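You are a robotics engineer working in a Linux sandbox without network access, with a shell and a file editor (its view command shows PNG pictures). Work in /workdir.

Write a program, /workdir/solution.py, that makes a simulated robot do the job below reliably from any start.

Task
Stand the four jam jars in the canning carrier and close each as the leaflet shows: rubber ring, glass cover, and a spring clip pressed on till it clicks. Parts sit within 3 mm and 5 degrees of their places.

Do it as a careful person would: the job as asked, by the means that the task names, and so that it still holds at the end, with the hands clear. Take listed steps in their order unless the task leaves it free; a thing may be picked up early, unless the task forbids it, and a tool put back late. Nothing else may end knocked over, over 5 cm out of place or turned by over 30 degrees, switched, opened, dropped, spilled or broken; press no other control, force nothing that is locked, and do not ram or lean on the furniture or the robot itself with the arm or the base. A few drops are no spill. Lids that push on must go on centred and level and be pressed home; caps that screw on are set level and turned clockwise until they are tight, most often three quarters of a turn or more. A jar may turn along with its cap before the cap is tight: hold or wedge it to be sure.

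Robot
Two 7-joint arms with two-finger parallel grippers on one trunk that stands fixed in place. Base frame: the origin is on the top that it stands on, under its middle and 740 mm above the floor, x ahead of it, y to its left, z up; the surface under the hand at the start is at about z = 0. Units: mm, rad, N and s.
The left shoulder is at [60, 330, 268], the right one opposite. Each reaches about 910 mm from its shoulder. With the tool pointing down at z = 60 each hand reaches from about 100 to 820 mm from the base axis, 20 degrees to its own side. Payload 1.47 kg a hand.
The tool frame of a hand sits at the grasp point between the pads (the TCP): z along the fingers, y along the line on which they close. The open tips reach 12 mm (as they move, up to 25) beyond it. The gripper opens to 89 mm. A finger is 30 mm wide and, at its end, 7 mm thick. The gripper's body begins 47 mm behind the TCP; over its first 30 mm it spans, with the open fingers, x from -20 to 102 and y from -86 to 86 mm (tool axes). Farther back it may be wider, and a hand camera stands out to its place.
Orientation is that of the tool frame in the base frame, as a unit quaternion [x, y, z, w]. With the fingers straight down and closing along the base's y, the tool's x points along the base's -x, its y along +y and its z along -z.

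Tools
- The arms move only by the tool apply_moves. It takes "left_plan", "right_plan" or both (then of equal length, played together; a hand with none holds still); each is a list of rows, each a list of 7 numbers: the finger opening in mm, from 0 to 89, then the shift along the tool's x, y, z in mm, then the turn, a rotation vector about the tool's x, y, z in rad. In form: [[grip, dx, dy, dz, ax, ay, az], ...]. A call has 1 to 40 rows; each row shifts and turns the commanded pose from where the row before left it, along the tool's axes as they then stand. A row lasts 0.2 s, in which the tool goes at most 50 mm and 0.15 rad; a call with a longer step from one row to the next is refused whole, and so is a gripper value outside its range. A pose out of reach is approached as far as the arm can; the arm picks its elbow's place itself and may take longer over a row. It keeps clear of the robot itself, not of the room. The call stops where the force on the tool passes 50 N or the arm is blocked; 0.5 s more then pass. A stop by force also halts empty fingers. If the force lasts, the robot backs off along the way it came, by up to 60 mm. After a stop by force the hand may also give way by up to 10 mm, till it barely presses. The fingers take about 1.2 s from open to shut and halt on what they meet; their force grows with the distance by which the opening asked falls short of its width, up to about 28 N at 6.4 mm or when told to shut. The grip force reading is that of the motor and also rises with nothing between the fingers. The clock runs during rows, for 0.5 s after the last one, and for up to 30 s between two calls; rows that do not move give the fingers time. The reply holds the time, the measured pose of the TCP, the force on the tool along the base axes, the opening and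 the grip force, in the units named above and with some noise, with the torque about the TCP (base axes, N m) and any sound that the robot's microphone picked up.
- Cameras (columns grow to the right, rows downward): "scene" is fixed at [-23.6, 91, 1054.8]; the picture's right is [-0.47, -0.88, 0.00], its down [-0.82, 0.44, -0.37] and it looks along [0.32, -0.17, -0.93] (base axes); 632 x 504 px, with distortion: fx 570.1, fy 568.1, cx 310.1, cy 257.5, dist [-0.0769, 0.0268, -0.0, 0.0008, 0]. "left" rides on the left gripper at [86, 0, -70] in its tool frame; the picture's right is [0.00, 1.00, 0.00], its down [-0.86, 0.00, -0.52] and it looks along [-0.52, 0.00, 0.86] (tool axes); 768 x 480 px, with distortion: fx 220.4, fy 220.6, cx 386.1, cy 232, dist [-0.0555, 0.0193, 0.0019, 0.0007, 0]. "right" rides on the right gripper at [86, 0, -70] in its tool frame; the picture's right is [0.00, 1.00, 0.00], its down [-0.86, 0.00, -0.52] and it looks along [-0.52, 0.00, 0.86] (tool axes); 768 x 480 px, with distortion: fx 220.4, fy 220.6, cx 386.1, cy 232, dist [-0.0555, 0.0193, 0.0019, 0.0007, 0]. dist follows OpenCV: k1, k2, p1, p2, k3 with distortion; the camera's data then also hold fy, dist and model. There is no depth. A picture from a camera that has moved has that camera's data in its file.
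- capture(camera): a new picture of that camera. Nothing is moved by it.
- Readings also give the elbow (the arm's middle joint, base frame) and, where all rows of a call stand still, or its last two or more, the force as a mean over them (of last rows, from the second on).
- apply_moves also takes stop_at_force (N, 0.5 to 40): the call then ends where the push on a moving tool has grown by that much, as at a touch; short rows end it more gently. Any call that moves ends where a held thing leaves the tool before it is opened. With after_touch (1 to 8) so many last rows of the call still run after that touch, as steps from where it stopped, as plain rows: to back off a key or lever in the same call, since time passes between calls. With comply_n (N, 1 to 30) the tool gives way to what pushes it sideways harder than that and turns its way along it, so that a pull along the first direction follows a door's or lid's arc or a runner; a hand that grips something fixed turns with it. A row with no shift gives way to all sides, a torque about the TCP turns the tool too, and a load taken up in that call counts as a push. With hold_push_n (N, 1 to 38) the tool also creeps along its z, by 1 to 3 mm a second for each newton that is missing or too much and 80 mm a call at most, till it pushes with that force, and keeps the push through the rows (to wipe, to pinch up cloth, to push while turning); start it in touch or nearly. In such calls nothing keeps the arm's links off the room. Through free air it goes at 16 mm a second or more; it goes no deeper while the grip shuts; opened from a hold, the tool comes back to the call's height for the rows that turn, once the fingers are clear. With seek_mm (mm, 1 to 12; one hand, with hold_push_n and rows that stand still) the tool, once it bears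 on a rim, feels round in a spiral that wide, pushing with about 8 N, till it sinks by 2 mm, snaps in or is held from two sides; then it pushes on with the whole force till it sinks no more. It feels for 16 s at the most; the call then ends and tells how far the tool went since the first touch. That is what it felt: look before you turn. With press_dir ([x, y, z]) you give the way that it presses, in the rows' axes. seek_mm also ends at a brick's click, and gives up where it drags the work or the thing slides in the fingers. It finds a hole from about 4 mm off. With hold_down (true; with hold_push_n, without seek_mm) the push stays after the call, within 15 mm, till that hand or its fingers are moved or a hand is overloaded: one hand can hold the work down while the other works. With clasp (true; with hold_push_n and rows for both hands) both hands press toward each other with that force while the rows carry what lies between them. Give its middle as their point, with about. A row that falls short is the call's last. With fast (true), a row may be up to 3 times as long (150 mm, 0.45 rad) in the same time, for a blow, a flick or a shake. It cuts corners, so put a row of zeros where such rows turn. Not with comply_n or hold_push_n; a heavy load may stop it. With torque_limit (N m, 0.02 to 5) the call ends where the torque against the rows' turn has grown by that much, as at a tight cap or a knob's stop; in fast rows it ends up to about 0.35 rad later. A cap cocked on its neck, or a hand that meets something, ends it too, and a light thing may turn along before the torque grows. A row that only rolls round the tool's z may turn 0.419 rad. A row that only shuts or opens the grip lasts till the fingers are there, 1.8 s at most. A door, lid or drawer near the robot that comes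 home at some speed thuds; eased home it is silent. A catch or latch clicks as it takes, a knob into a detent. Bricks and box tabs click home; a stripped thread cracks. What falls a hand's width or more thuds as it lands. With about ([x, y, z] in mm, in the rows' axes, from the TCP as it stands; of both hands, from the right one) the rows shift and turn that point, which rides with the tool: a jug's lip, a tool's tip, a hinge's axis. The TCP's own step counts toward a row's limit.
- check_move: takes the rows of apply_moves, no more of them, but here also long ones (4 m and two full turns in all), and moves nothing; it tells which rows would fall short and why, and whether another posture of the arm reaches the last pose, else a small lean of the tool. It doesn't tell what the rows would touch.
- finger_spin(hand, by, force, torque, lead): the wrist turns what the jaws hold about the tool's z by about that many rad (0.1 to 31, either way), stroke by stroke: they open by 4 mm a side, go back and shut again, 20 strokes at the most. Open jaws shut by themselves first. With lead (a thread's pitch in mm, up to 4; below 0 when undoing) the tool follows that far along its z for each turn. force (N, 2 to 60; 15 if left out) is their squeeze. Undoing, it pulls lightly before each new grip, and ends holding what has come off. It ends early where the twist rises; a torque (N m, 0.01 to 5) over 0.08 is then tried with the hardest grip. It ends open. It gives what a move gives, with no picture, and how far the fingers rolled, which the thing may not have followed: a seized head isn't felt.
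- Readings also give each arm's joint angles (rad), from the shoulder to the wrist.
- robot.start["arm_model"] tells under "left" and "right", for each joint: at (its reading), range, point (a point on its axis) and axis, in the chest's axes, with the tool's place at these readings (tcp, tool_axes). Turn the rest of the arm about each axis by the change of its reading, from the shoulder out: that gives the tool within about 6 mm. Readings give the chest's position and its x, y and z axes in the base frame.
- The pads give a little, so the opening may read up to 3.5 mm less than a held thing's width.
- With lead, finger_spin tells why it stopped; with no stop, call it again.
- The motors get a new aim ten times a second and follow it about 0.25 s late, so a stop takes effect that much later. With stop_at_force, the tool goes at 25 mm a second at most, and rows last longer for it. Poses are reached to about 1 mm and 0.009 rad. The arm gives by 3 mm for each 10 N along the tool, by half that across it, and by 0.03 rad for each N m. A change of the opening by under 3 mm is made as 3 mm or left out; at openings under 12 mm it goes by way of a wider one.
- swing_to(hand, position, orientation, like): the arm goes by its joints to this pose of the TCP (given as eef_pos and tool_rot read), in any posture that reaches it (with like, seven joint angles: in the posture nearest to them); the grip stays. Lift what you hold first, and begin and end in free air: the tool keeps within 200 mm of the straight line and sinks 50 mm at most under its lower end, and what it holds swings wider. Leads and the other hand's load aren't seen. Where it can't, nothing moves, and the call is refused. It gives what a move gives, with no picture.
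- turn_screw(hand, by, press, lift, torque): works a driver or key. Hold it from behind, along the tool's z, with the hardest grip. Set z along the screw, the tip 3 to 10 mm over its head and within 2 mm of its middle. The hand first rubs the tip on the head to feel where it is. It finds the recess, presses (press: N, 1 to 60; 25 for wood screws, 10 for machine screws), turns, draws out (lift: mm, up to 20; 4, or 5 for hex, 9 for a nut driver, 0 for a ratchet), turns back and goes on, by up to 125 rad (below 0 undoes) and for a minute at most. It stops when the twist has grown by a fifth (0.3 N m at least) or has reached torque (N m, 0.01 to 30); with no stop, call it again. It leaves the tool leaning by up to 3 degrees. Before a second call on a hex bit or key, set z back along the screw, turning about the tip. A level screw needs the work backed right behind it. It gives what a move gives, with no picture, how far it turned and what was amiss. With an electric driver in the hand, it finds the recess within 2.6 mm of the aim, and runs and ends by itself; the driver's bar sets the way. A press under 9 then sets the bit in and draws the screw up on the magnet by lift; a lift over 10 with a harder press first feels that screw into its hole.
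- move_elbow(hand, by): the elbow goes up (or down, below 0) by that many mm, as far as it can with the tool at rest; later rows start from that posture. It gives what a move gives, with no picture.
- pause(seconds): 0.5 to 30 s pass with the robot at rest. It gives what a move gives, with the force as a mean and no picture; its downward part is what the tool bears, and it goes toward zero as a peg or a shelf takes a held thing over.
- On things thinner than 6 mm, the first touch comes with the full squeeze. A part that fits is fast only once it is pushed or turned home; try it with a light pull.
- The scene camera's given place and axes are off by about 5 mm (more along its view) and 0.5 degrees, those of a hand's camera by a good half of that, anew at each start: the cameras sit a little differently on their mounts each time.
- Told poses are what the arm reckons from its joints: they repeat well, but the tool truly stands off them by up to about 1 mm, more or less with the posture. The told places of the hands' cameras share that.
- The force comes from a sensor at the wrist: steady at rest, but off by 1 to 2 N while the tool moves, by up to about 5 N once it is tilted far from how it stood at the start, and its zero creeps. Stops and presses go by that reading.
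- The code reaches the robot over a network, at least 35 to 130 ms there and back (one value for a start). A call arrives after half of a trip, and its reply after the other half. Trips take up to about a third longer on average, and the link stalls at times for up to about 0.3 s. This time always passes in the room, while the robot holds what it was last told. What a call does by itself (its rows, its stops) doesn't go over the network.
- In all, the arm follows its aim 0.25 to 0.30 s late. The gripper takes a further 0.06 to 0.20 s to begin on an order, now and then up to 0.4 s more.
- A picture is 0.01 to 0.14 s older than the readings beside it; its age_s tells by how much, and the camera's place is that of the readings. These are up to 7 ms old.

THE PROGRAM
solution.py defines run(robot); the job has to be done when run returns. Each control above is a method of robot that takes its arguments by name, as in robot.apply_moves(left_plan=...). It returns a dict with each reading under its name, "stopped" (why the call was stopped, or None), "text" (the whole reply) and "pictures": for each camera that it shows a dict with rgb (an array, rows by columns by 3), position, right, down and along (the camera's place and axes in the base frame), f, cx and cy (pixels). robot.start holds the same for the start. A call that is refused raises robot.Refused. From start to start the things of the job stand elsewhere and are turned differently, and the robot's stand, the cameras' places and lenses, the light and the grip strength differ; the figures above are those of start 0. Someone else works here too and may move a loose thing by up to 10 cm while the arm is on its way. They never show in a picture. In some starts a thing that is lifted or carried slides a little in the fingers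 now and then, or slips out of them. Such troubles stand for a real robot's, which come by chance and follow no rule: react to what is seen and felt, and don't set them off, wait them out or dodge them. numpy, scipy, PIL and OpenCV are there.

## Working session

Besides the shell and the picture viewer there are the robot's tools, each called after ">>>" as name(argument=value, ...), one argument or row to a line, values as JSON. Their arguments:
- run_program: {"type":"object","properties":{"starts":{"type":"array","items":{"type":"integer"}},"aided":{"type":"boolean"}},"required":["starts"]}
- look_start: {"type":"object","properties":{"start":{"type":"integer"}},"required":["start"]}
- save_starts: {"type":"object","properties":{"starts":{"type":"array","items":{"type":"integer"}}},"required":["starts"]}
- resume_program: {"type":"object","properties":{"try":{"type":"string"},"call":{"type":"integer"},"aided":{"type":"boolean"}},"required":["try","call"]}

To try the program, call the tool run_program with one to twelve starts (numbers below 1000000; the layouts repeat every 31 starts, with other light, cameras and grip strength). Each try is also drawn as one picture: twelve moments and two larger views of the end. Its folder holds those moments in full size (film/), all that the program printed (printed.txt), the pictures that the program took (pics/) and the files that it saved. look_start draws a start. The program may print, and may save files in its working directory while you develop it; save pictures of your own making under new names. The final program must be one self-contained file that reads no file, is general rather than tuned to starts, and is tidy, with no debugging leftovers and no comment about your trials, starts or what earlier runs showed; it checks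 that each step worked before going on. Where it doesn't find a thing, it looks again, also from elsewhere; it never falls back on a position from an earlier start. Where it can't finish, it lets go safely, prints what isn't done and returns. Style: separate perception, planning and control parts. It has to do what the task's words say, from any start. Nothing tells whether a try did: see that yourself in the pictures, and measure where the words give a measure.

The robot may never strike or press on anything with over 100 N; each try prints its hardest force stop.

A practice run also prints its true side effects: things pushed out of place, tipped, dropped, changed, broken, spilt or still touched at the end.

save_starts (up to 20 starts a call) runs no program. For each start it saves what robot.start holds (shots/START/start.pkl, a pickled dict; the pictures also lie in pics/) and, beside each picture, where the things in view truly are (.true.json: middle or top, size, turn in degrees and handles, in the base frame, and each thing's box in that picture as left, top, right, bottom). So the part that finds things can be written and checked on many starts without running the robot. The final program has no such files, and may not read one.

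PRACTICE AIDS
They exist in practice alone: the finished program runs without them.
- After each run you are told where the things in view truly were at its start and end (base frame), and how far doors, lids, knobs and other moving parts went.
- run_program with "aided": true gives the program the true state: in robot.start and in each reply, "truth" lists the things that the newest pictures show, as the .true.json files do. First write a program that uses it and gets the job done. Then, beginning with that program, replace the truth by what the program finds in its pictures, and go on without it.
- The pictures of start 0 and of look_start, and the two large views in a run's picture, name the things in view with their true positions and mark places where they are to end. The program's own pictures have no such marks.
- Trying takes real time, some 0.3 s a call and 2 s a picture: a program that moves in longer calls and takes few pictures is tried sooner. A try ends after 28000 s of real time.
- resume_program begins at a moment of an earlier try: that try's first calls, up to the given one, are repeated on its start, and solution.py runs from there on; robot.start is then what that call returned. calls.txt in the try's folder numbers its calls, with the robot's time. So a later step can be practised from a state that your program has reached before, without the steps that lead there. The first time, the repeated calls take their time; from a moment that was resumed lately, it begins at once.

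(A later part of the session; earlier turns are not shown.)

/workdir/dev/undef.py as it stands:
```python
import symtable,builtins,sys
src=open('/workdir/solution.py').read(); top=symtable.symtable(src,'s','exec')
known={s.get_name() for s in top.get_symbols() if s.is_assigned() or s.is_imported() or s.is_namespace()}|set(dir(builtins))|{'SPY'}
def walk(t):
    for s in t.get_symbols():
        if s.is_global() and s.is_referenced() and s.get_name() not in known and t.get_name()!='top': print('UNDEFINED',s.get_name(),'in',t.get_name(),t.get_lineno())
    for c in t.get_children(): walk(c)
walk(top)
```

```bash
cd /workdir; ls; wc -l src/*.py; cat build.sh; ls runs | tail -20
```

```text
__pycache__
build.sh
dev
lg
ov
pics
runs
shots
solution.py
src
start0
truth.py
view
   122 src/a_geometry.py
   115 src/b_body.py
   174 src/c_parts.py
   194 src/d1_views.py
   112 src/d2_detect.py
   169 src/d3_outline.py
    77 src/d4_room.py
   180 src/d5_things.py
    92 src/d6_strays.py
   456 src/e_planning.py
   248 src/f_control.py
   436 src/g_job.py
  2375 total
#!/bin/bash
# usage: build.sh [extra dev files]  -> solution.py
cd /workdir; cat src/[a-z]*_*.py "$@" > solution.py; python3 dev/undef.py; python3 -m py_compile solution.py
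036_start220
036_start221
036_start222
036_start223
036_start224
036_start225
036_start226
036_start227
036_start228
036_start229
038_start229
039_start229
040_start300
040_start301
040_start302
040_start303
040_start304
040_start305
040_start306
040_start307
```

```bash
cd /workdir; cat src/g_job.py
```

```text
# ======================================================================================
# The job
# ======================================================================================

# Where the left hand goes to look over the bench (x, y, z, turn); the right hand mirrors it.
OVERVIEW = [(380, 90, 330, 175), (380, 290, 330, -150), (380, 290, 330, -90),
            (340, 300, 330, -35), (410, 190, 330, 15), (360, 60, 330, 30)]
CLOSER_LOOKS = [(220, 120, 220, -20), (330, 30, 220, -60), (520, 60, 220, 140), (600, 200, 220, -170),
                (520, 330, 220, -120), (430, 560, 220, -100), (260, 620, 220, -50), (260, 620, 220, 20)]
MOST_MOVES, MOST_TROUBLES, MOST_LOOKS, MOST_RESCUES = 40, 10, 5, 4  # for each kind of part
FARTHEST_FALL = 200
# How far a part may seem to sit from its place, in mm and degrees. A cover that is felt to be home is centred by the
# jar's neck, more exactly than glass can be measured.
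GOOD_FIT, FAIR_FIT = {JAR: (2.2, 3.5), RING: (1.7, 3.5), COVER: (4.0, 5.0)}, (3.0, 5.0)


class Job:
    def __init__(self, robot):
        self.world = World()
        self.planner = Planner(robot.start, self.world)
        self.arms = {hand: Arm(robot, hand, self.planner) for hand in HANDS}
        self.misses = []  # spots at which a part was looked for in vain
        self.losses = []  # spots at which a part may have left the hand, since all were last accounted for
        self.corrections = 0

    def arm(self, hand):
        """Gets the other arm out of the way, so that this one can work."""
        if self.planner.working != hand:
            self.park(other(hand))
            self.planner.working = hand
        return self.arms[hand]

    def park(self, hand):
        arm = self.arms[hand]
        try:
            arm.travel(*self.planner.parking[hand])
        except Trouble:
            arm.rise(80)
            arm.travel(*self.planner.parking[hand])
        self.planner.rest(hand, arm.posture)

    def hands_in_turn(self):
        return sorted(HANDS, key=lambda hand: hand != self.planner.working)

    # ---- getting to know the bench

    def survey(self, stations):
        views = []
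        for hand in self.hands_in_turn():
            arm, side = self.arm(hand), 1 if hand == "left" else -1
            arm.fingers(88)
            for x, y, z, turn in stations:
                poses = [shift(x + more, side * y, z) @ spin(side * turn) @ DOWNWARD for more in (0, 50, -50)]
                views.append(arm.look_from(np.array(poses)))
        return [view.past(self.world.load()) for view in views if view]

    def calibrate_cameras(self, carrier):
        """Calibrates both cameras on the carrier, which stands near the given pose; tells whether that worked."""
        self.world.carrier = Thing(CARRIER, carrier)
        for hand in self.hands_in_turn():
            for height, turns in ((160, (100, 0, -100)), (130, (-50, 50, 150))):
                pose = calibrate(self.arm(hand).look_around(carrier[:2, 3], height, turns), carrier)
                if pose is not None:
                    carrier = self.world.carrier.pose = pose
                    break
            else:
                return False
        return True

    def get_bearings(self):
        for stations in (OVERVIEW, OVERVIEW + CLOSER_LOOKS, OVERVIEW):
            views = self.survey(stations)
            learn_bench_colour(views)
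            self.world.room = find_backdrop(views) or self.world.room
            carrier = spot_carrier(views)
            if carrier is not None and self.calibrate_cameras(carrier):
                self.world.room = find_backdrop(views) or self.world.room
                if not self.find_loose_parts(views):
                    self.find_loose_parts(views + self.survey(CLOSER_LOOKS))
                return
        raise Trouble("the carrier was not found")

    def take_stock(self, views):
        """Finds all loose parts anew; a missing one is looked for in the carrier, then from other places."""
        for _ in range(MOST_RESCUES):
            if self.find_loose_parts(views, FARTHEST_FALL):
                return
            kind = self.world.step()
            fallen = self.world.unseen(kind) and self.find_fallen(kind, self.world.carrier.middle)
            if not (fallen and self.rescue(fallen)):
                break
            views = self.survey(OVERVIEW)
        self.find_loose_parts(views + self.survey(CLOSER_LOOKS))

    def is_new(self, part):
        """Whether a part that seems to be there has not been gone for in vain before; a single miss may be chance."""
        return sum(np.linalg.norm(part.middle - spot) < 20 for spot in self.misses) < 2

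    def find_loose_parts(self, views, farthest=np.inf):
        """Looks for parts up to a distance from where things have been seen; tells whether all are accounted for."""
        world, chart = self.world, Chart(views, *BENCH)
        world.loose = [part for part in world.loose if part.stack is not None]
        for kind in STEPS:
            world.on_bench += [thing.middle for thing in world.things()]
            if world.unseen(kind):
                self.gather(chart, kind, farthest)
            if kind is RING and not world.rack:
                world.rack = [Thing(RACK, part.pose @ shift(z=-RACK_TOP)) for part in world.loose
                              if part.kind is RING and part.pose[2, 3] > RACK_TOP / 2]
        world.on_bench += [thing.middle for thing in world.things()]
        return not any(map(world.unseen, STEPS))

    def gather(self, chart, kind, farthest):
        """Notes the loose parts of one kind; where the chart leaves a doubt, a hand goes and looks."""
        world, looked_at = self.world, []

        def is_plausible(part):
            taken = looked_at + [known.middle for known in world.loose if known.kind.name == kind.name]
            return (self.is_new(part) and self.planner.is_free(part) and world.remoteness(part.middle) < farthest
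                    and all(np.linalg.norm(part.middle - spot) > 40 for spot in taken))

        for part, sure in find_parts(chart, kind.name, is_plausible, lambda part: world.remoteness(part.middle)):
            spot = part.middle
            if sure or (self.examine(self.arm(self.planner.hand_for(spot)), part) and is_plausible(part)):
                world.loose.append(part)
            else:
                looked_at.append(spot)
            if not world.unseen(kind) or len(looked_at) == MOST_LOOKS:
                return

    def examine(self, arm, part, views=()):
        """Looks at a part from several sides, and notes how it lies; tells whether it is there at all."""
        views = [*views, *arm.look_around(part.middle, part.pose[2, 3] + part.kind.top + 120, (70, 0, -70))]
        found = identify(views, part) if views else None
        if found:
            (part.kind, part.pose), part.examined = found, True
        else:
            self.misses += [part.middle] * (2 if views else 1)
        return bool(found)

    # ---- taking a part

    def sight(self, arm, part, expected, again=False):
        """Measures a part that the hand is going for; one that lies otherwise than expected calls for a new plan."""
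        view = arm.look()
        pose = (refine if again and part.examined else measure)([view], part.kind, expected)
        if pose is None or (apart(pose, expected) > 4.5 and not part.examined):
            arm.rise(np.clip(140 - arm.aim[2, 3], 0, 80))
            if not part.examined and self.examine(arm, part, [view]):
                raise Replan(f"a {part.kind.name} is not quite where it was seen")
            self.misses += [part.middle] * part.examined
            raise Trouble(f"a {part.kind.name} is not where it was seen")
        if part.kind is COVER and is_upturned(view, pose):
            part.kind, part.pose = UPTURNED_COVER, pose
            raise Replan("a cover lies upside down")
        return pose

    def pick(self, arm, visit, grip):
        part, pose = visit.target, visit.pose
        arm.fingers(grip.opening)
        arm.travel(visit.hover, visit.posture)
        if part.stack is None:  # a part in the carrier has just been measured from several sides
            pose = self.sight(arm, part, pose)
            arm.descend(shift(z=part.kind.top - grip.floor + 6) @ pose @ grip.hold)
            pose = self.sight(arm, part, pose, again=True)
        over_ring = 2 * (part.kind is COVER and part.stack is not None)
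        arm.descend(shift(z=over_ring) @ pose @ grip.hold)
        view = arm.look()
        part.pose = refine([view], part.kind, pose, reach=2, turn=3)
        # The pads centre the part and square it up between them; along them it stays where it is.
        x, _, z, _ = (inv(view.tool) @ part.pose @ grip.hold)[:, 3]
        if not arm.grasp(part.kind, grip, grip.hold @ shift(-x, 0, -z)):
            self.misses.append(part.middle)
            raise Trouble(f"the fingers missed a {part.kind.name}")
        self.world.loose.remove(part)
        arm.rise(part.kind.hover)
        self.check_hold(arm)

    def check_hold(self, arm):
        """Notes how the part sits in the hand, and gives the view past it."""
        view = arm.look()
        pose = measure_in_hand(view, arm.kind, view.tool @ inv(arm.hold))
        if pose is not None:
            arm.hold = inv(pose) @ view.tool
        return view.past(placed_balls(view.tool @ inv(arm.hold), arm.kind.bulk))

    # ---- putting it down

    def sight_seat(self, views, place):
        """Measures the carrier and what the part is to go on, and gives the part's place as seen from here."""
        past_load = [view.past(self.world.load()) for view in views]
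        for thing, seeing in zip([self.world.carrier, *place.stack[-1:]], (past_load, views)):
            pose = measure(seeing, thing.kind, thing.pose, 5, 3)
            if pose is None:
                if thing in place.stack:
                    place.stack.pop()
                raise Trouble(f"the {thing.kind.name} is not where it was seen")
            thing.pose = pose
        return self.world.seat(place.stack, place.kind).pose

    def put_in_place(self, arm, visit, grip):
        place, kind, views = visit.target, arm.kind, []
        turn = inv(place.pose) @ visit.pose
        for height in (kind.rim + 13, kind.rim + 8):
            views.append(self.check_hold(arm))
            seat = self.sight_seat(views, place)
            arm.descend(shift(z=height) @ seat @ turn @ arm.hold)
        if not arm.feel_home(seat @ turn @ arm.hold):
            raise Trouble(f"a {kind.name} did not go home in its place")
        arm.release(grip.opening, kind.hover)
        if kind is CLIP:
            place.stack.append(Thing(kind, seat, stack=place.stack))
        else:
            self.inspect(arm, replace(place, pose=seat))

    def sits_well(self, views, pose, place):
        """Whether a part is as it should be in its place. A ring is judged by the neck that shows in it."""
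        kind, (distance, angle) = place.kind, misfit(pose, place.pose)
        if kind is RING:
            distance = max(off_neck(views, pose), distance - 0.5 if len(views) == 1 else 0)
        limits = GOOD_FIT[kind] if self.corrections < 4 else np.maximum(GOOD_FIT[kind], FAIR_FIT)
        return np.less((distance, angle), limits).all()

    def inspect(self, arm, place):
        """Measures a part that has been let go in its place; one that sits badly is noted as still loose."""
        kind, views = place.kind, [arm.look()]
        for turns in ((), (70, -70)):
            views += arm.look_around(place.middle, 190, turns)
            pose = measure(views, kind, place.pose, reach=8, turn=15)
            if pose is not None and self.sits_well(views, pose, place):
                place.stack.append(Thing(kind, pose, stack=place.stack))
                return
        if pose is None:
            raise Trouble(f"a {kind.name} is not in its place")
        self.note_misplaced(place, pose, views)

    def note_misplaced(self, place, pose, views):
        self.world.loose.append(replace(place, pose=measure_perched(views, pose) if place.kind is RING else pose))
        self.corrections += 1

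    def put_on_bench(self, arm, visit, grip):
        kind = visit.target.kind
        self.check_hold(arm)
        goal = visit.pose @ grip.let_go @ arm.hold
        arm.descend(shift(z=7) @ goal)
        arm.set_down(goal, grip.beyond)
        arm.release(grip.opening, kind.hover)
        self.world.loose.append(replace(visit.target, pose=refine([arm.look()], kind, visit.pose), cost=0))

    # ---- getting out of trouble

    def free_hand(self, move):
        """Gets the working hand clear; tells whether it held a part and could put that down on the bench."""
        arm = self.arms[self.planner.working]
        if arm.kind:
            try:
                visit = self.planner.way_back(move)
                arm.rise(np.clip(max(move.pick.hover[2, 3], move.place.hover[2, 3]) - arm.aim[2, 3], 0, arm.kind.hover))
                arm.travel(visit.hover, visit.posture)
                self.put_on_bench(arm, visit, replace(move.grip, let_go=np.eye(4)))
                return True
            except Trouble:
                arm.put_down_here()
        arm.release(max(arm.opening, move.grip.opening), np.clip(150 - arm.aim[2, 3], 0, 110))
        return False

    def check_carrier(self, arm, overview):
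        """Measures the carrier anew, also if it has been moved."""
        for guess in (self.world.carrier.pose, spot_carrier(overview)):
            if guess is not None:
                guess = shift(*guess[:3, 3]) @ spin(heading(self.world.carrier.pose))
                views = arm.look_around(guess[:2, 3], 190, (70, -70))
                pose = locate_carrier([view.past(self.world.load()) for view in views], guess)
                if pose is not None:
                    self.world.move_carrier(pose)
                    return

    def search_places(self, arm, kind):
        """Looks whether a part has got to one of the open places; unless it surely sits well, it is put there anew."""
        self.world.loose = [part for part in self.world.loose if part.stack is None]
        for place in self.world.open_places(kind):
            views = arm.look_around(place.middle, 190, (-70, 0, 70))
            pose = find_in_place(views, place)
            if pose is None:
                continue
            if kind is RING and self.sits_well(views, pose, place):
                place.stack.append(Thing(kind, pose, stack=place.stack))
            elif kind is RING or self.is_new(place):  # a ring, by its colour, is never a false find
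                self.note_misplaced(place, pose, views)

    def find_fallen(self, kind, spot):
        """A part of this kind that has fallen among the things round a spot, or None."""
        arm, frame = self.arm(self.planner.hand_for(spot)), shift(*spot) @ spin(heading(self.world.carrier.pose))
        views = [view.past(self.world.load()) for side in range(0, 360, 90) if kind in WIRES
                 for view in arm.look_around((frame @ spin(side) @ shift(55))[:2, 3], 175, (70, -70))]
        return find_stray(views, kind, self.world, spot) if views else None

    def rescue(self, part):
        """Tries to get a part that no usual grip can take on to the open bench; tells whether there was a way."""
        kind, pose, move = part.kind, part.pose, self.planner.rescue(part)
        if move is None:
            return False
        arm, grip, opening = self.arm(move.hand), move.grip, move.grip.opening
        with contextlib.suppress(Trouble):
            arm.fingers(opening)
            arm.travel(move.pick.hover, move.pick.posture)
            for tool in (move.pick.hover @ shift(z=-35), pose @ grip.hold @ shift(z=-35), pose @ grip.hold):
                arm.descend(tool)
            if arm.grasp(kind, grip, grip.hold) and not arm.glide(move.pick.hover, 5, touch=10):
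                arm.travel(move.place.hover, move.place.posture)
                arm.put_down_here()
                opening = max(opening, 50)
        self.planner.shun(move.hand, move.pick.hover)
        self.planner.pinched.append(grip.width)
        self.losses.append(arm.pose[:2, 3])
        arm.release(opening, 0)
        arm.glide(arm.aim @ shift(z=-35))
        arm.rise(max(0, 150 - arm.aim[2, 3]))
        return True

    def search_losses(self, kind):
        """A part that has not turned up again may lean on something near where it was lost."""
        for spot in self.losses[:-5:-1] if self.world.unseen(kind) else ():
            fallen = self.find_fallen(kind, spot)
            if fallen and self.rescue(fallen):
                return

    def dislodge(self, kind):
        """Rescues the parts for which there is no move; one that is out of reach altogether may be no part at all."""
        for part in [part for part in self.world.loose if part.kind.name == kind.name]:
            self.world.loose.remove(part)
            if not (kind in PINCHES and self.rescue(Thing(kind, part.pose @ AS_IT_STANDS.get(part.kind, np.eye(4))))):
                self.misses += [part.middle] * 2

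    def recover(self, move):
        """Looks at everything anew; at the carrier too if the hand had got as far as that."""
        hand = self.arms[self.planner.working].pose
        put_back = self.free_hand(move)
        views = self.survey(OVERVIEW)
        if apart(hand, self.world.carrier.pose) < 150:
            kind = self.world.step()
            self.check_carrier(self.arm(move.hand), views)
            if not put_back or kind.name != move.pick.target.kind.name:
                self.search_places(self.arm(move.hand), kind)
        self.take_stock(views)
        self.losses = self.losses + [hand[:2, 3]] if any(map(self.world.unseen, STEPS)) else []

    # ---- the steps

    def next_move(self, kind):
        move = None if any(self.world.stacks) else self.planner.early_move()
        for attempt in range(4):
            if attempt > 1:
                self.search_losses(kind)
                self.dislodge(kind)
            if attempt:
                self.planner.shunned.clear()
                self.take_stock(self.survey(OVERVIEW))
            move = move or self.planner.next_move(*self.world.work_for(kind))
            if move:
                return move
        raise Trouble(f"no {kind.name} was found that can be brought to its place")

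    def carry_out(self, move):
        arm = self.arm(move.hand)
        if not self.planner.can_carry(move):
            raise Replan("there is no free way for the part")
        self.pick(arm, move.pick, move.grip)
        arm.travel(move.place.hover, move.place.posture)
        put = self.put_on_bench if move.place.target.stack is None else self.put_in_place
        put(arm, move.place, move.grip)
        self.planner.shunned.clear()
        self.planner.pinched.clear()

    def fill(self, kind):
        """Puts a part of this kind in each of the four places; an earlier part that has come off is put back first."""
        troubles, self.misses, self.corrections = 0, [], 0
        for _ in range(MOST_MOVES):
            move = self.next_move(self.world.step())
            try:
                self.carry_out(move)
            except Replan:
                self.free_hand(move)
            except Trouble:
                troubles += 1
                self.recover(move)
                if troubles == MOST_TROUBLES:
                    raise
            if not self.world.missing(kind):
                return
        raise Trouble(f"the {kind.name}s took too many moves")

    def true_up(self):
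        """Pressing on the clips may have jolted a ring round; its jar is then turned half of that back, by its clip."""
        world = self.world
        views = self.arm(self.planner.working).look_around(world.carrier.middle, 175, (100, 30, -30, -100))
        for stack in world.stacks:
            _, ring, _, clip = stack
            place = world.seat(stack, RING).pose
            askew = wrap(heading(measure_tab(views, ring.pose)) - heading(place))
            move = abs(askew) > FAIR_FIT[1] - 2 and cheapest(self.planner.moves([clip], [clip]))
            if move:
                arm = self.arm(move.hand)
                arm.fingers(move.grip.opening)
                arm.travel(move.pick.hover, move.pick.posture)
                arm.descend(shift(z=0.5) @ move.pick.pose @ move.grip.hold)
                arm.fingers(move.grip.width - 5)
                arm.glide(arm.aim @ spin(np.clip(askew / 2, -3.5, 3.5)))
                arm.release(move.grip.opening, CLIP.hover)

    def work(self):
        self.get_bearings()
        for kind in STEPS:
            if kind is RING:
                self.planner.choose_tab_turn()
            self.fill(kind)
        self.true_up()

    def withdraw(self):
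        try:
            self.park(self.planner.working)
        except Trouble:
            self.arms[self.planner.working].rise(60)


def run(robot):
    job = Job(robot)
    try:
        job.work()
    except Trouble as trouble:
        missing = ", ".join(f"{job.world.missing(kind)} of the {kind.name}s"
                            for kind in STEPS if job.world.missing(kind))
        print(f"Not done, because {trouble}. Not in place: {missing or 'nothing'}.")
    job.withdraw()
```

```bash
cd /workdir; cat src/d6_strays.py src/d5_things.py
```

```text
# ---- finding a part that has fallen among other things and may lie any way round

WIRES = {
    RING: np.vstack([circle(27.3, 1.5, 30), circle(21.2, 1.5, 24)]),
    COVER: np.vstack([circle(27.5, 0.5, 30), circle(27.5, 11.5, 30)]),
    CLIP: np.vstack([along(CLIP_PROFILE, 4)[0] + (x, 0, 0) for x in (-7, 7)]
                    + [CLIP_PROFILE[[0, 3, 4, 5, 7, 8, 9, 12]] + (x, 0, 0) for x in (-3, 3)]),
}
HUES = {RING: (1.25, -0.62, -0.62), COVER: (-6, 12, -6)}  # scaled so that the part exceeds the bench by 1 or more


def edge_image(view, kind, known):
    """How much each pixel speaks for an edge of the part on its ray, or against it; known parts count for nothing."""
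    if kind in HUES:
        likeness = np.clip(2 * blur((view.log - view.camera.bench_colour) @ np.float32(HUES[kind]), 0.7) - 0.5, 0, 1)
        likeness = blur(cv2.morphologyEx(likeness, cv2.MORPH_CLOSE, np.ones((3, 3))), 1.2)
        image = np.interp(likeness, (0, 0.5, 1), (-0.6, 1, 0.3)).astype(np.float32)
    else:
        without_holes = cv2.morphologyEx(blur(view.brightness, 0.7), cv2.MORPH_CLOSE,
                                         cv2.getStructuringElement(cv2.MORPH_ELLIPSE, (7, 7)))
        slope = np.hypot(*np.gradient(without_holes))
        edges = blur(slope / (slope + 0.03), 1)
        grey = cv2.dilate(blur((view.log - view.camera.bench_colour) @ np.float32([-1, 0, 1]), 0.7), np.ones((9, 9)))
        image = 2 * (edges - blur(edges, 6))
        image = np.minimum(image, image * np.clip(grey / 0.25, 0, 1))
    return np.where(view.covered_by(known), np.minimum(image, 0), image)


class EdgeCloud:
    """For the open space round a spot, how much the views agree that there is an edge."""
    STEP = 2.0

    def __init__(self, views, images, spot, gaps):
        self.low = np.r_[spot - 140, -10]
        self.grid = self.low + self.STEP * np.stack(np.indices((141, 141, 76), np.float32), -1)
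        total, count = np.zeros((2, *self.grid.shape[:3]), np.float32)
        for view, image in zip(views, images):
            seen = view.sees(self.grid)
            total += seen * lookup(image, view.project(self.grid))
            count += seen
        room = np.array([gaps(balls_at(layer.reshape(-1, 3), 0)[:, None]) for layer in self.grid])
        room = np.minimum(room.reshape(count.shape), self.grid[..., 2] + 1)
        self.evidence = np.minimum(total / (count + 1), np.interp(room, (-6, -1, 1), (-1, 0, 1))).astype(np.float32)

    def search(self, wire):
        """The pose in which the wire lies best on the edges, and how well it does."""
        dice = np.random.default_rng(0)

        def judge(poses, evidence):
            cells = np.moveaxis((carry(poses, wire) - self.low) / self.STEP, -1, 0)
            return ndimage.map_coordinates(evidence, cells, order=1, cval=-0.3).mean(-1)

        coarse = ndimage.gaussian_filter(ndimage.maximum_filter(self.evidence, 3), 0.8)
        anchors = self.grid.reshape(-1, 3)[dice.choice(np.argsort(self.evidence, None)[-6000:], 150000)]
        poses = np.tile(np.eye(4), (len(anchors), 1, 1))
        poses[:, :3, :3] = Rotation.from_quat(dice.normal(size=(len(anchors), 4))).as_matrix()
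        poses[:, :3, 3] = anchors - (poses[:, :3, :3] @ dice.choice(wire, len(anchors))[..., None])[..., 0]
        for keep, stride, evidence in ((1500, 3, coarse), (300, 1.5, coarse),
                                       (100, 1, self.evidence), (10, 0.4, self.evidence)):
            poses = poses[np.argsort(judge(poses, evidence))[-keep:]]
            for _ in range(8):
                steps = stride * dice.normal(size=(keep * 12, 6)) * [1, 1, 1, 2, 2, 2]
                steps[::12] = 0
                tries = poses[:, None] @ nudges(steps).reshape(keep, 12, 4, 4)
                scores = judge(tries, evidence)
                poses = tries[np.arange(keep), scores.argmax(1)]
        return poses[scores.max(1).argmax()], scores.max()


def measure_by_upper_edge(views, clip):
    """The pose and fit of a clip that lies more or less on its side, where little but its upper edge shows."""
    pose = shift(z=-3) @ clip @ spin(180 * (clip[2, 0] < 0)) @ inv(CLIP_LAID)
    for leeway in ((8, 8, 10, 0, 0, 8), (3, 3, 3, 18, 18, 5), (3, 3, 3, 18, 18, 5)):
        pose, score = fit(views, OUTLINES[LYING_CLIP], pose, leeway)
    return pose @ CLIP_LAID, score


def find_stray(views, kind, world, spot):
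    """A part that is not among the known ones and lies in or by the carrier, or round another spot; or None."""
    in_the_open = not np.allclose(spot, world.carrier.middle)
    known = [thing for thing in world.things() if thing.kind.name == kind.name
             or in_the_open and (thing.kind is CARRIER or thing.stack is not None)]
    known = np.vstack([world.room.balls] + [placed_balls(thing.pose, thing.kind.bulk) for thing in known])
    cloud = EdgeCloud(views, [edge_image(view, kind, known) for view in views], spot, world.gaps)
    pose, score = cloud.search(WIRES[kind])
    if kind is CLIP and abs(pose[2, 0]) > 0.7:
        lying, edge_score = measure_by_upper_edge([view.past(known) for view in views], pose)
        if edge_score > 0.17:
            return Thing(kind, lying)
    return Thing(kind, pose) if score > (0.09 if in_the_open else 0.165) else None


# ---- putting the two together: things, found and measured

BENCH = (-110, -920), (920, 920)  # the corners of what the arms can reach
LEAST_FIT = {CARRIER: 0.08, JAR: 0.27, LYING_JAR: 0.24, RING: 0.3, COVER: 0.16, UPTURNED_COVER: 0.16,
             CLIP: 0.25, LYING_CLIP: 0.11, UPTURNED_CLIP: 0.25}
CLEAR_FIT = {JAR: 0.3, LYING_JAR: 0.28, RING: 0.35, COVER: 0.18, UPTURNED_COVER: 0.18,
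             CLIP: 0.31, LYING_CLIP: 0.14, UPTURNED_CLIP: 0.31}  # when seen from several sides
# What tells a part in its place from what lies under it: spots on it, a colour, a percentile and its least value.
SIGNS = {
    JAR: (np.vstack([circle(6, 70, 8), circle(13, 70, 16)]), (1, -2, 1), 75, 0.33),
    RING: (circle(24.3, 2, 24), ORANGE, 50, 0.3),
    COVER: (np.vstack([circle(6, 12, 8), circle(13, 12, 16)]), GREEN, 75, 0.18),
    CLIP: (np.array([(x, y, 27.3 if abs(y) > 9 else 37) for x in (-3, 0, 3) for y in (-18, -15, -3, 0, 3, 15, 18)]),
           (1, -2, 1), 25, 0.03),
}


def outline_at(kind, pose):
    return (SEATED_OUTLINES if pose[2, 3] > kind.seat - 1 > 0 else OUTLINES)[kind]


def measure(views, kind, guess, reach=12, turn=20):
    """The pose of a part that stands near the guess, or None."""
    pose, score = fit(views, outline_at(kind, guess), guess, (reach, reach, 0, 0, 0, turn * (kind.turns != ANY_TURN)))
    return pose if score > LEAST_FIT[kind] else None


def refine(views, kind, pose, **leeway):
    """The pose of a part as measured anew; the old one if the views show too little."""
    measured = measure(views, kind, pose, **leeway)
    return pose if measured is None else measured


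def fit_astray(views, kind, guess):
    """The pose and fit of a part that may also lie on something or lean, if that fits clearly better."""
    outline, turn = outline_at(kind, guess), 20 * (kind.turns != ANY_TURN)
    best, best_score = fit(views, outline, guess, (15, 15, 0, 0, 0, turn))
    raised, _ = fit(views, outline, shift(z=3) @ best, (10, 10, 14, 0, 0, turn / 2))
    for tip in (0, 18):
        pose, score = fit(views, outline, raised, (3, 3, 3, tip, tip, turn / 4))
        if score > 1.15 * best_score and pose[2, 3] > -1.5:
            best, best_score = pose, score
    return best, best_score


def identify(views, part):
    """The kind and the pose of what lies about where a part was seen, whichever way up it is; or None."""
    guesses = [(part.kind, part.pose)]
    if part.stack is None:
        chart = Chart(views, part.middle - 70, part.middle + 70)
        guesses += [(kind, turned_aright(views, kind, pose)) for kind, base, mark in MARKS
                    if kind.name == part.kind.name for pose, _ in chart.find(mark, 1, base)]
    guesses += [(kind, pose @ spin(180)) for kind, pose in guesses if kind is LYING_JAR]
    fits = sorted(((kind, *fit_astray(views, kind, guess)) for kind, guess in guesses), key=lambda found: -found[2])
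    return next(((kind, turn_to_mouth(views, pose) if kind is LYING_JAR else pose)
                 for kind, pose, score in fits if score > CLEAR_FIT[kind]), None)


def nearest_views(views, pose, count=3):
    seeing = [view for view in views if view.sees(pose[None, :3, 3] + (0, 0, 10))[0]]
    return sorted(seeing, key=lambda view: np.linalg.norm(view.pose[:3, 3] - pose[:3, 3]))[:count]


def turn_to_tab(views, pose):
    """The pose of a ring, spun so that its tab points to -x."""
    turns = np.arange(0, 360, 3)
    tab = np.array([(x, y, 2) for x in (-30, -32, -34) for y in (-3, 0, 3)], float)
    spots = carry(np.array([pose @ spin(turn) for turn in turns]), tab)
    redness = sum((lookup(view.log, view.project(spots)) @ np.float32(RING_MARK.colour)).mean(1) for view in views)
    return pose @ spin(turns[np.argmax(redness)])


def turn_to_mouth(views, pose):
    """The pose of a lying jar, turned so that its mouth points to +x; the jam tapers toward that end."""
    jam = carry(JAR_LAID, np.vstack([circle(24.2, 3.8), circle(24.2, 61), circle(14, 70)]))
    options = [pose @ spin(turn) @ shift(x) for turn in (0, 180) for x in range(-6, 7)]
    scores = np.zeros(len(options))
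    for view in (view for view in views if view.sees(carry(pose, jam)).all()):
        hue = blur((view.log - view.camera.bench_colour) @ np.float32(JAM), 0.7)
        body = view.silhouette(carry(pose, jam)) > 0.5
        likeness = np.clip(hue / np.median(hue[body]), 0, 1) - 0.4
        scores += [(likeness * view.silhouette(carry(option, jam))).sum() / body.sum() for option in options]
    return options[scores.argmax()] if scores.any() else pose


def turned_aright(views, kind, pose):
    """The pose of a mark, turned as the part lies if the mark does not tell that well."""
    if kind is LYING_JAR:
        return fit(views, OUTLINES[kind], pose, (8, 8, 0, 0, 0, 45))[0]
    return turn_to_tab(views, pose) if kind is RING else pose


def measure_perched(views, ring):
    """The pose of a ring that has been measured as lying level on its jar, but may lean with one side on the neck."""
    outline = SEATED_OUTLINES[RING]
    guess, _ = max((fit(views, outline, ring @ spin(side) @ dipped(0, 0, 11) @ spin(-side), (5, 5, 0, 0, 0, 0))
                    for side in range(0, 360, 60)), key=lambda found: found[1])
    leaning, score = fit(views, outline, turn_to_tab(views, guess), (3, 3, 3, 8, 8, 8))
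    _, level_score = fit(views, outline, ring, (3, 3, 3, 0, 0, 8))
    return leaning if score > 1.04 * level_score and leaning[2, 2] < np.cos(np.radians(8)) else ring


def off_neck(views, ring):
    """How far a ring on a jar lies off the middle of the jar's mouth."""
    return apart(ring, fit(views, JAR_MOUTH, shift(*ring[:2, 3], JAR.seat), (5, 5, 0, 0, 0, 0))[0])


def measure_tab(views, ring):
    """The pose of a ring under its cover, where little but its tab is left to go by."""
    return fit(views, SEATED_OUTLINES[RING], ring, (2, 2, 0, 0, 0, 12))[0]


def find_parts(chart, name, is_plausible, remoteness):
    """Yields what looks like loose parts of one name, the likeliest first, and whether each is beyond doubt."""
    found = [(contrast / mark.least, Thing(kind, pose), mark) for kind, base, mark in MARKS if kind.name == name
             for pose, contrast in chart.find(mark, 20, base)]
    doubtful = []
    for contrast, part, mark in sorted(found, key=lambda item: -item[0]):
        views = nearest_views(chart.views, part.pose)
        if views and is_plausible(part):
            guess = turn_to_tab(views, part.pose) if part.kind is RING else part.pose
            turn = 20 * (part.kind.turns != ANY_TURN)
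            part.pose, score = fit(views, OUTLINES[part.kind], guess, (12, 12, 0, 0, 0, turn))
            if score > mark.sure and all(np.linalg.norm(part.middle - rival.middle) > 40 for _, rival in doubtful):
                yield part, True
            else:
                doubtful.append((contrast * min(1.5, score / LEAST_FIT[part.kind]) / (400 + remoteness(part)), part))
    yield from ((part, False) for _, part in sorted(doubtful, key=lambda item: -item[0]) if is_plausible(part))


def find_in_place(views, place):
    """The pose of a part that is at a place in the carrier or near it, or None."""
    guess = turn_to_tab(views, place.pose) if place.kind is RING else place.pose
    pose = measure(views, place.kind, guess)
    if pose is None:
        return None
    spots, colour, percentile, least = SIGNS[place.kind]
    spots = carry(pose, spots)
    colours = [lookup(view.log, view.project(spots))[view.sees(spots)] - view.camera.bench_colour for view in views]
    return pose if np.percentile(np.vstack(colours + [np.zeros(3)]) @ colour, percentile) > least else None


def is_upturned(view, cover):
    """Whether a cover on the bench shows its recess, whose far wall looks browner than its rim and its floor."""
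    x, y, _ = carry(inv(cover), view.pose[None, :3, 3])[0]
    facing = cover @ spin(np.degrees(np.arctan2(y, x)))

    def blueness(radius, z):
        return lookup(view.log, view.project(carry(facing, circle(radius, z)[28:45]))) @ np.float32([-1, 0, 1])

    wall = np.min([blueness(21.3, z) for z in (9, 10, 11)], 0)
    return np.median(np.minimum(blueness(22.5, 12), blueness(12, 8)) - wall) > 0.055


def spot_carrier(views):
    """Where the carrier roughly stands, or None."""
    found = Chart(views, *BENCH).find(CARRIER_MARK, 1)
    return found[0][0] if found else None


def locate_carrier(views, guess):
    """The pose of the carrier within a finger's width of the guess, however it is turned, or None."""
    options = [fit(views, OUTLINES[CARRIER], holes @ spin(turn), (2, 2, 0, 0, 0, 2))
               for holes in (search_carrier(view, guess, 22, range(-30, 30)) for view in views)
               for turn in (0, 60, -60)]
    pose, score = max(options, key=lambda option: option[1], default=(None, 0))
    return pose if score > LEAST_FIT[CARRIER] else None


def measure_in_hand(view, kind, guess):
    """The pose of a held part, or None. Only a clearly better fit is taken as a sign that it slid or tipped."""
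    closing = np.abs(view.tool[:3, 1] @ guess[:3, :3]) > 0.7
    best, best_score = fit([view], OUTLINES[kind], guess, (2, 2, 2, 0, 0, 0))
    for slide, tip in ((10, 0), (7, 15)):
        pose, score = fit([view], OUTLINES[kind], guess, np.r_[np.where(closing, 2, slide), tip * closing])
        if score > 1.2 * best_score:
            best, best_score = pose, score
    return best if best_score > LEAST_FIT[kind] else None
```

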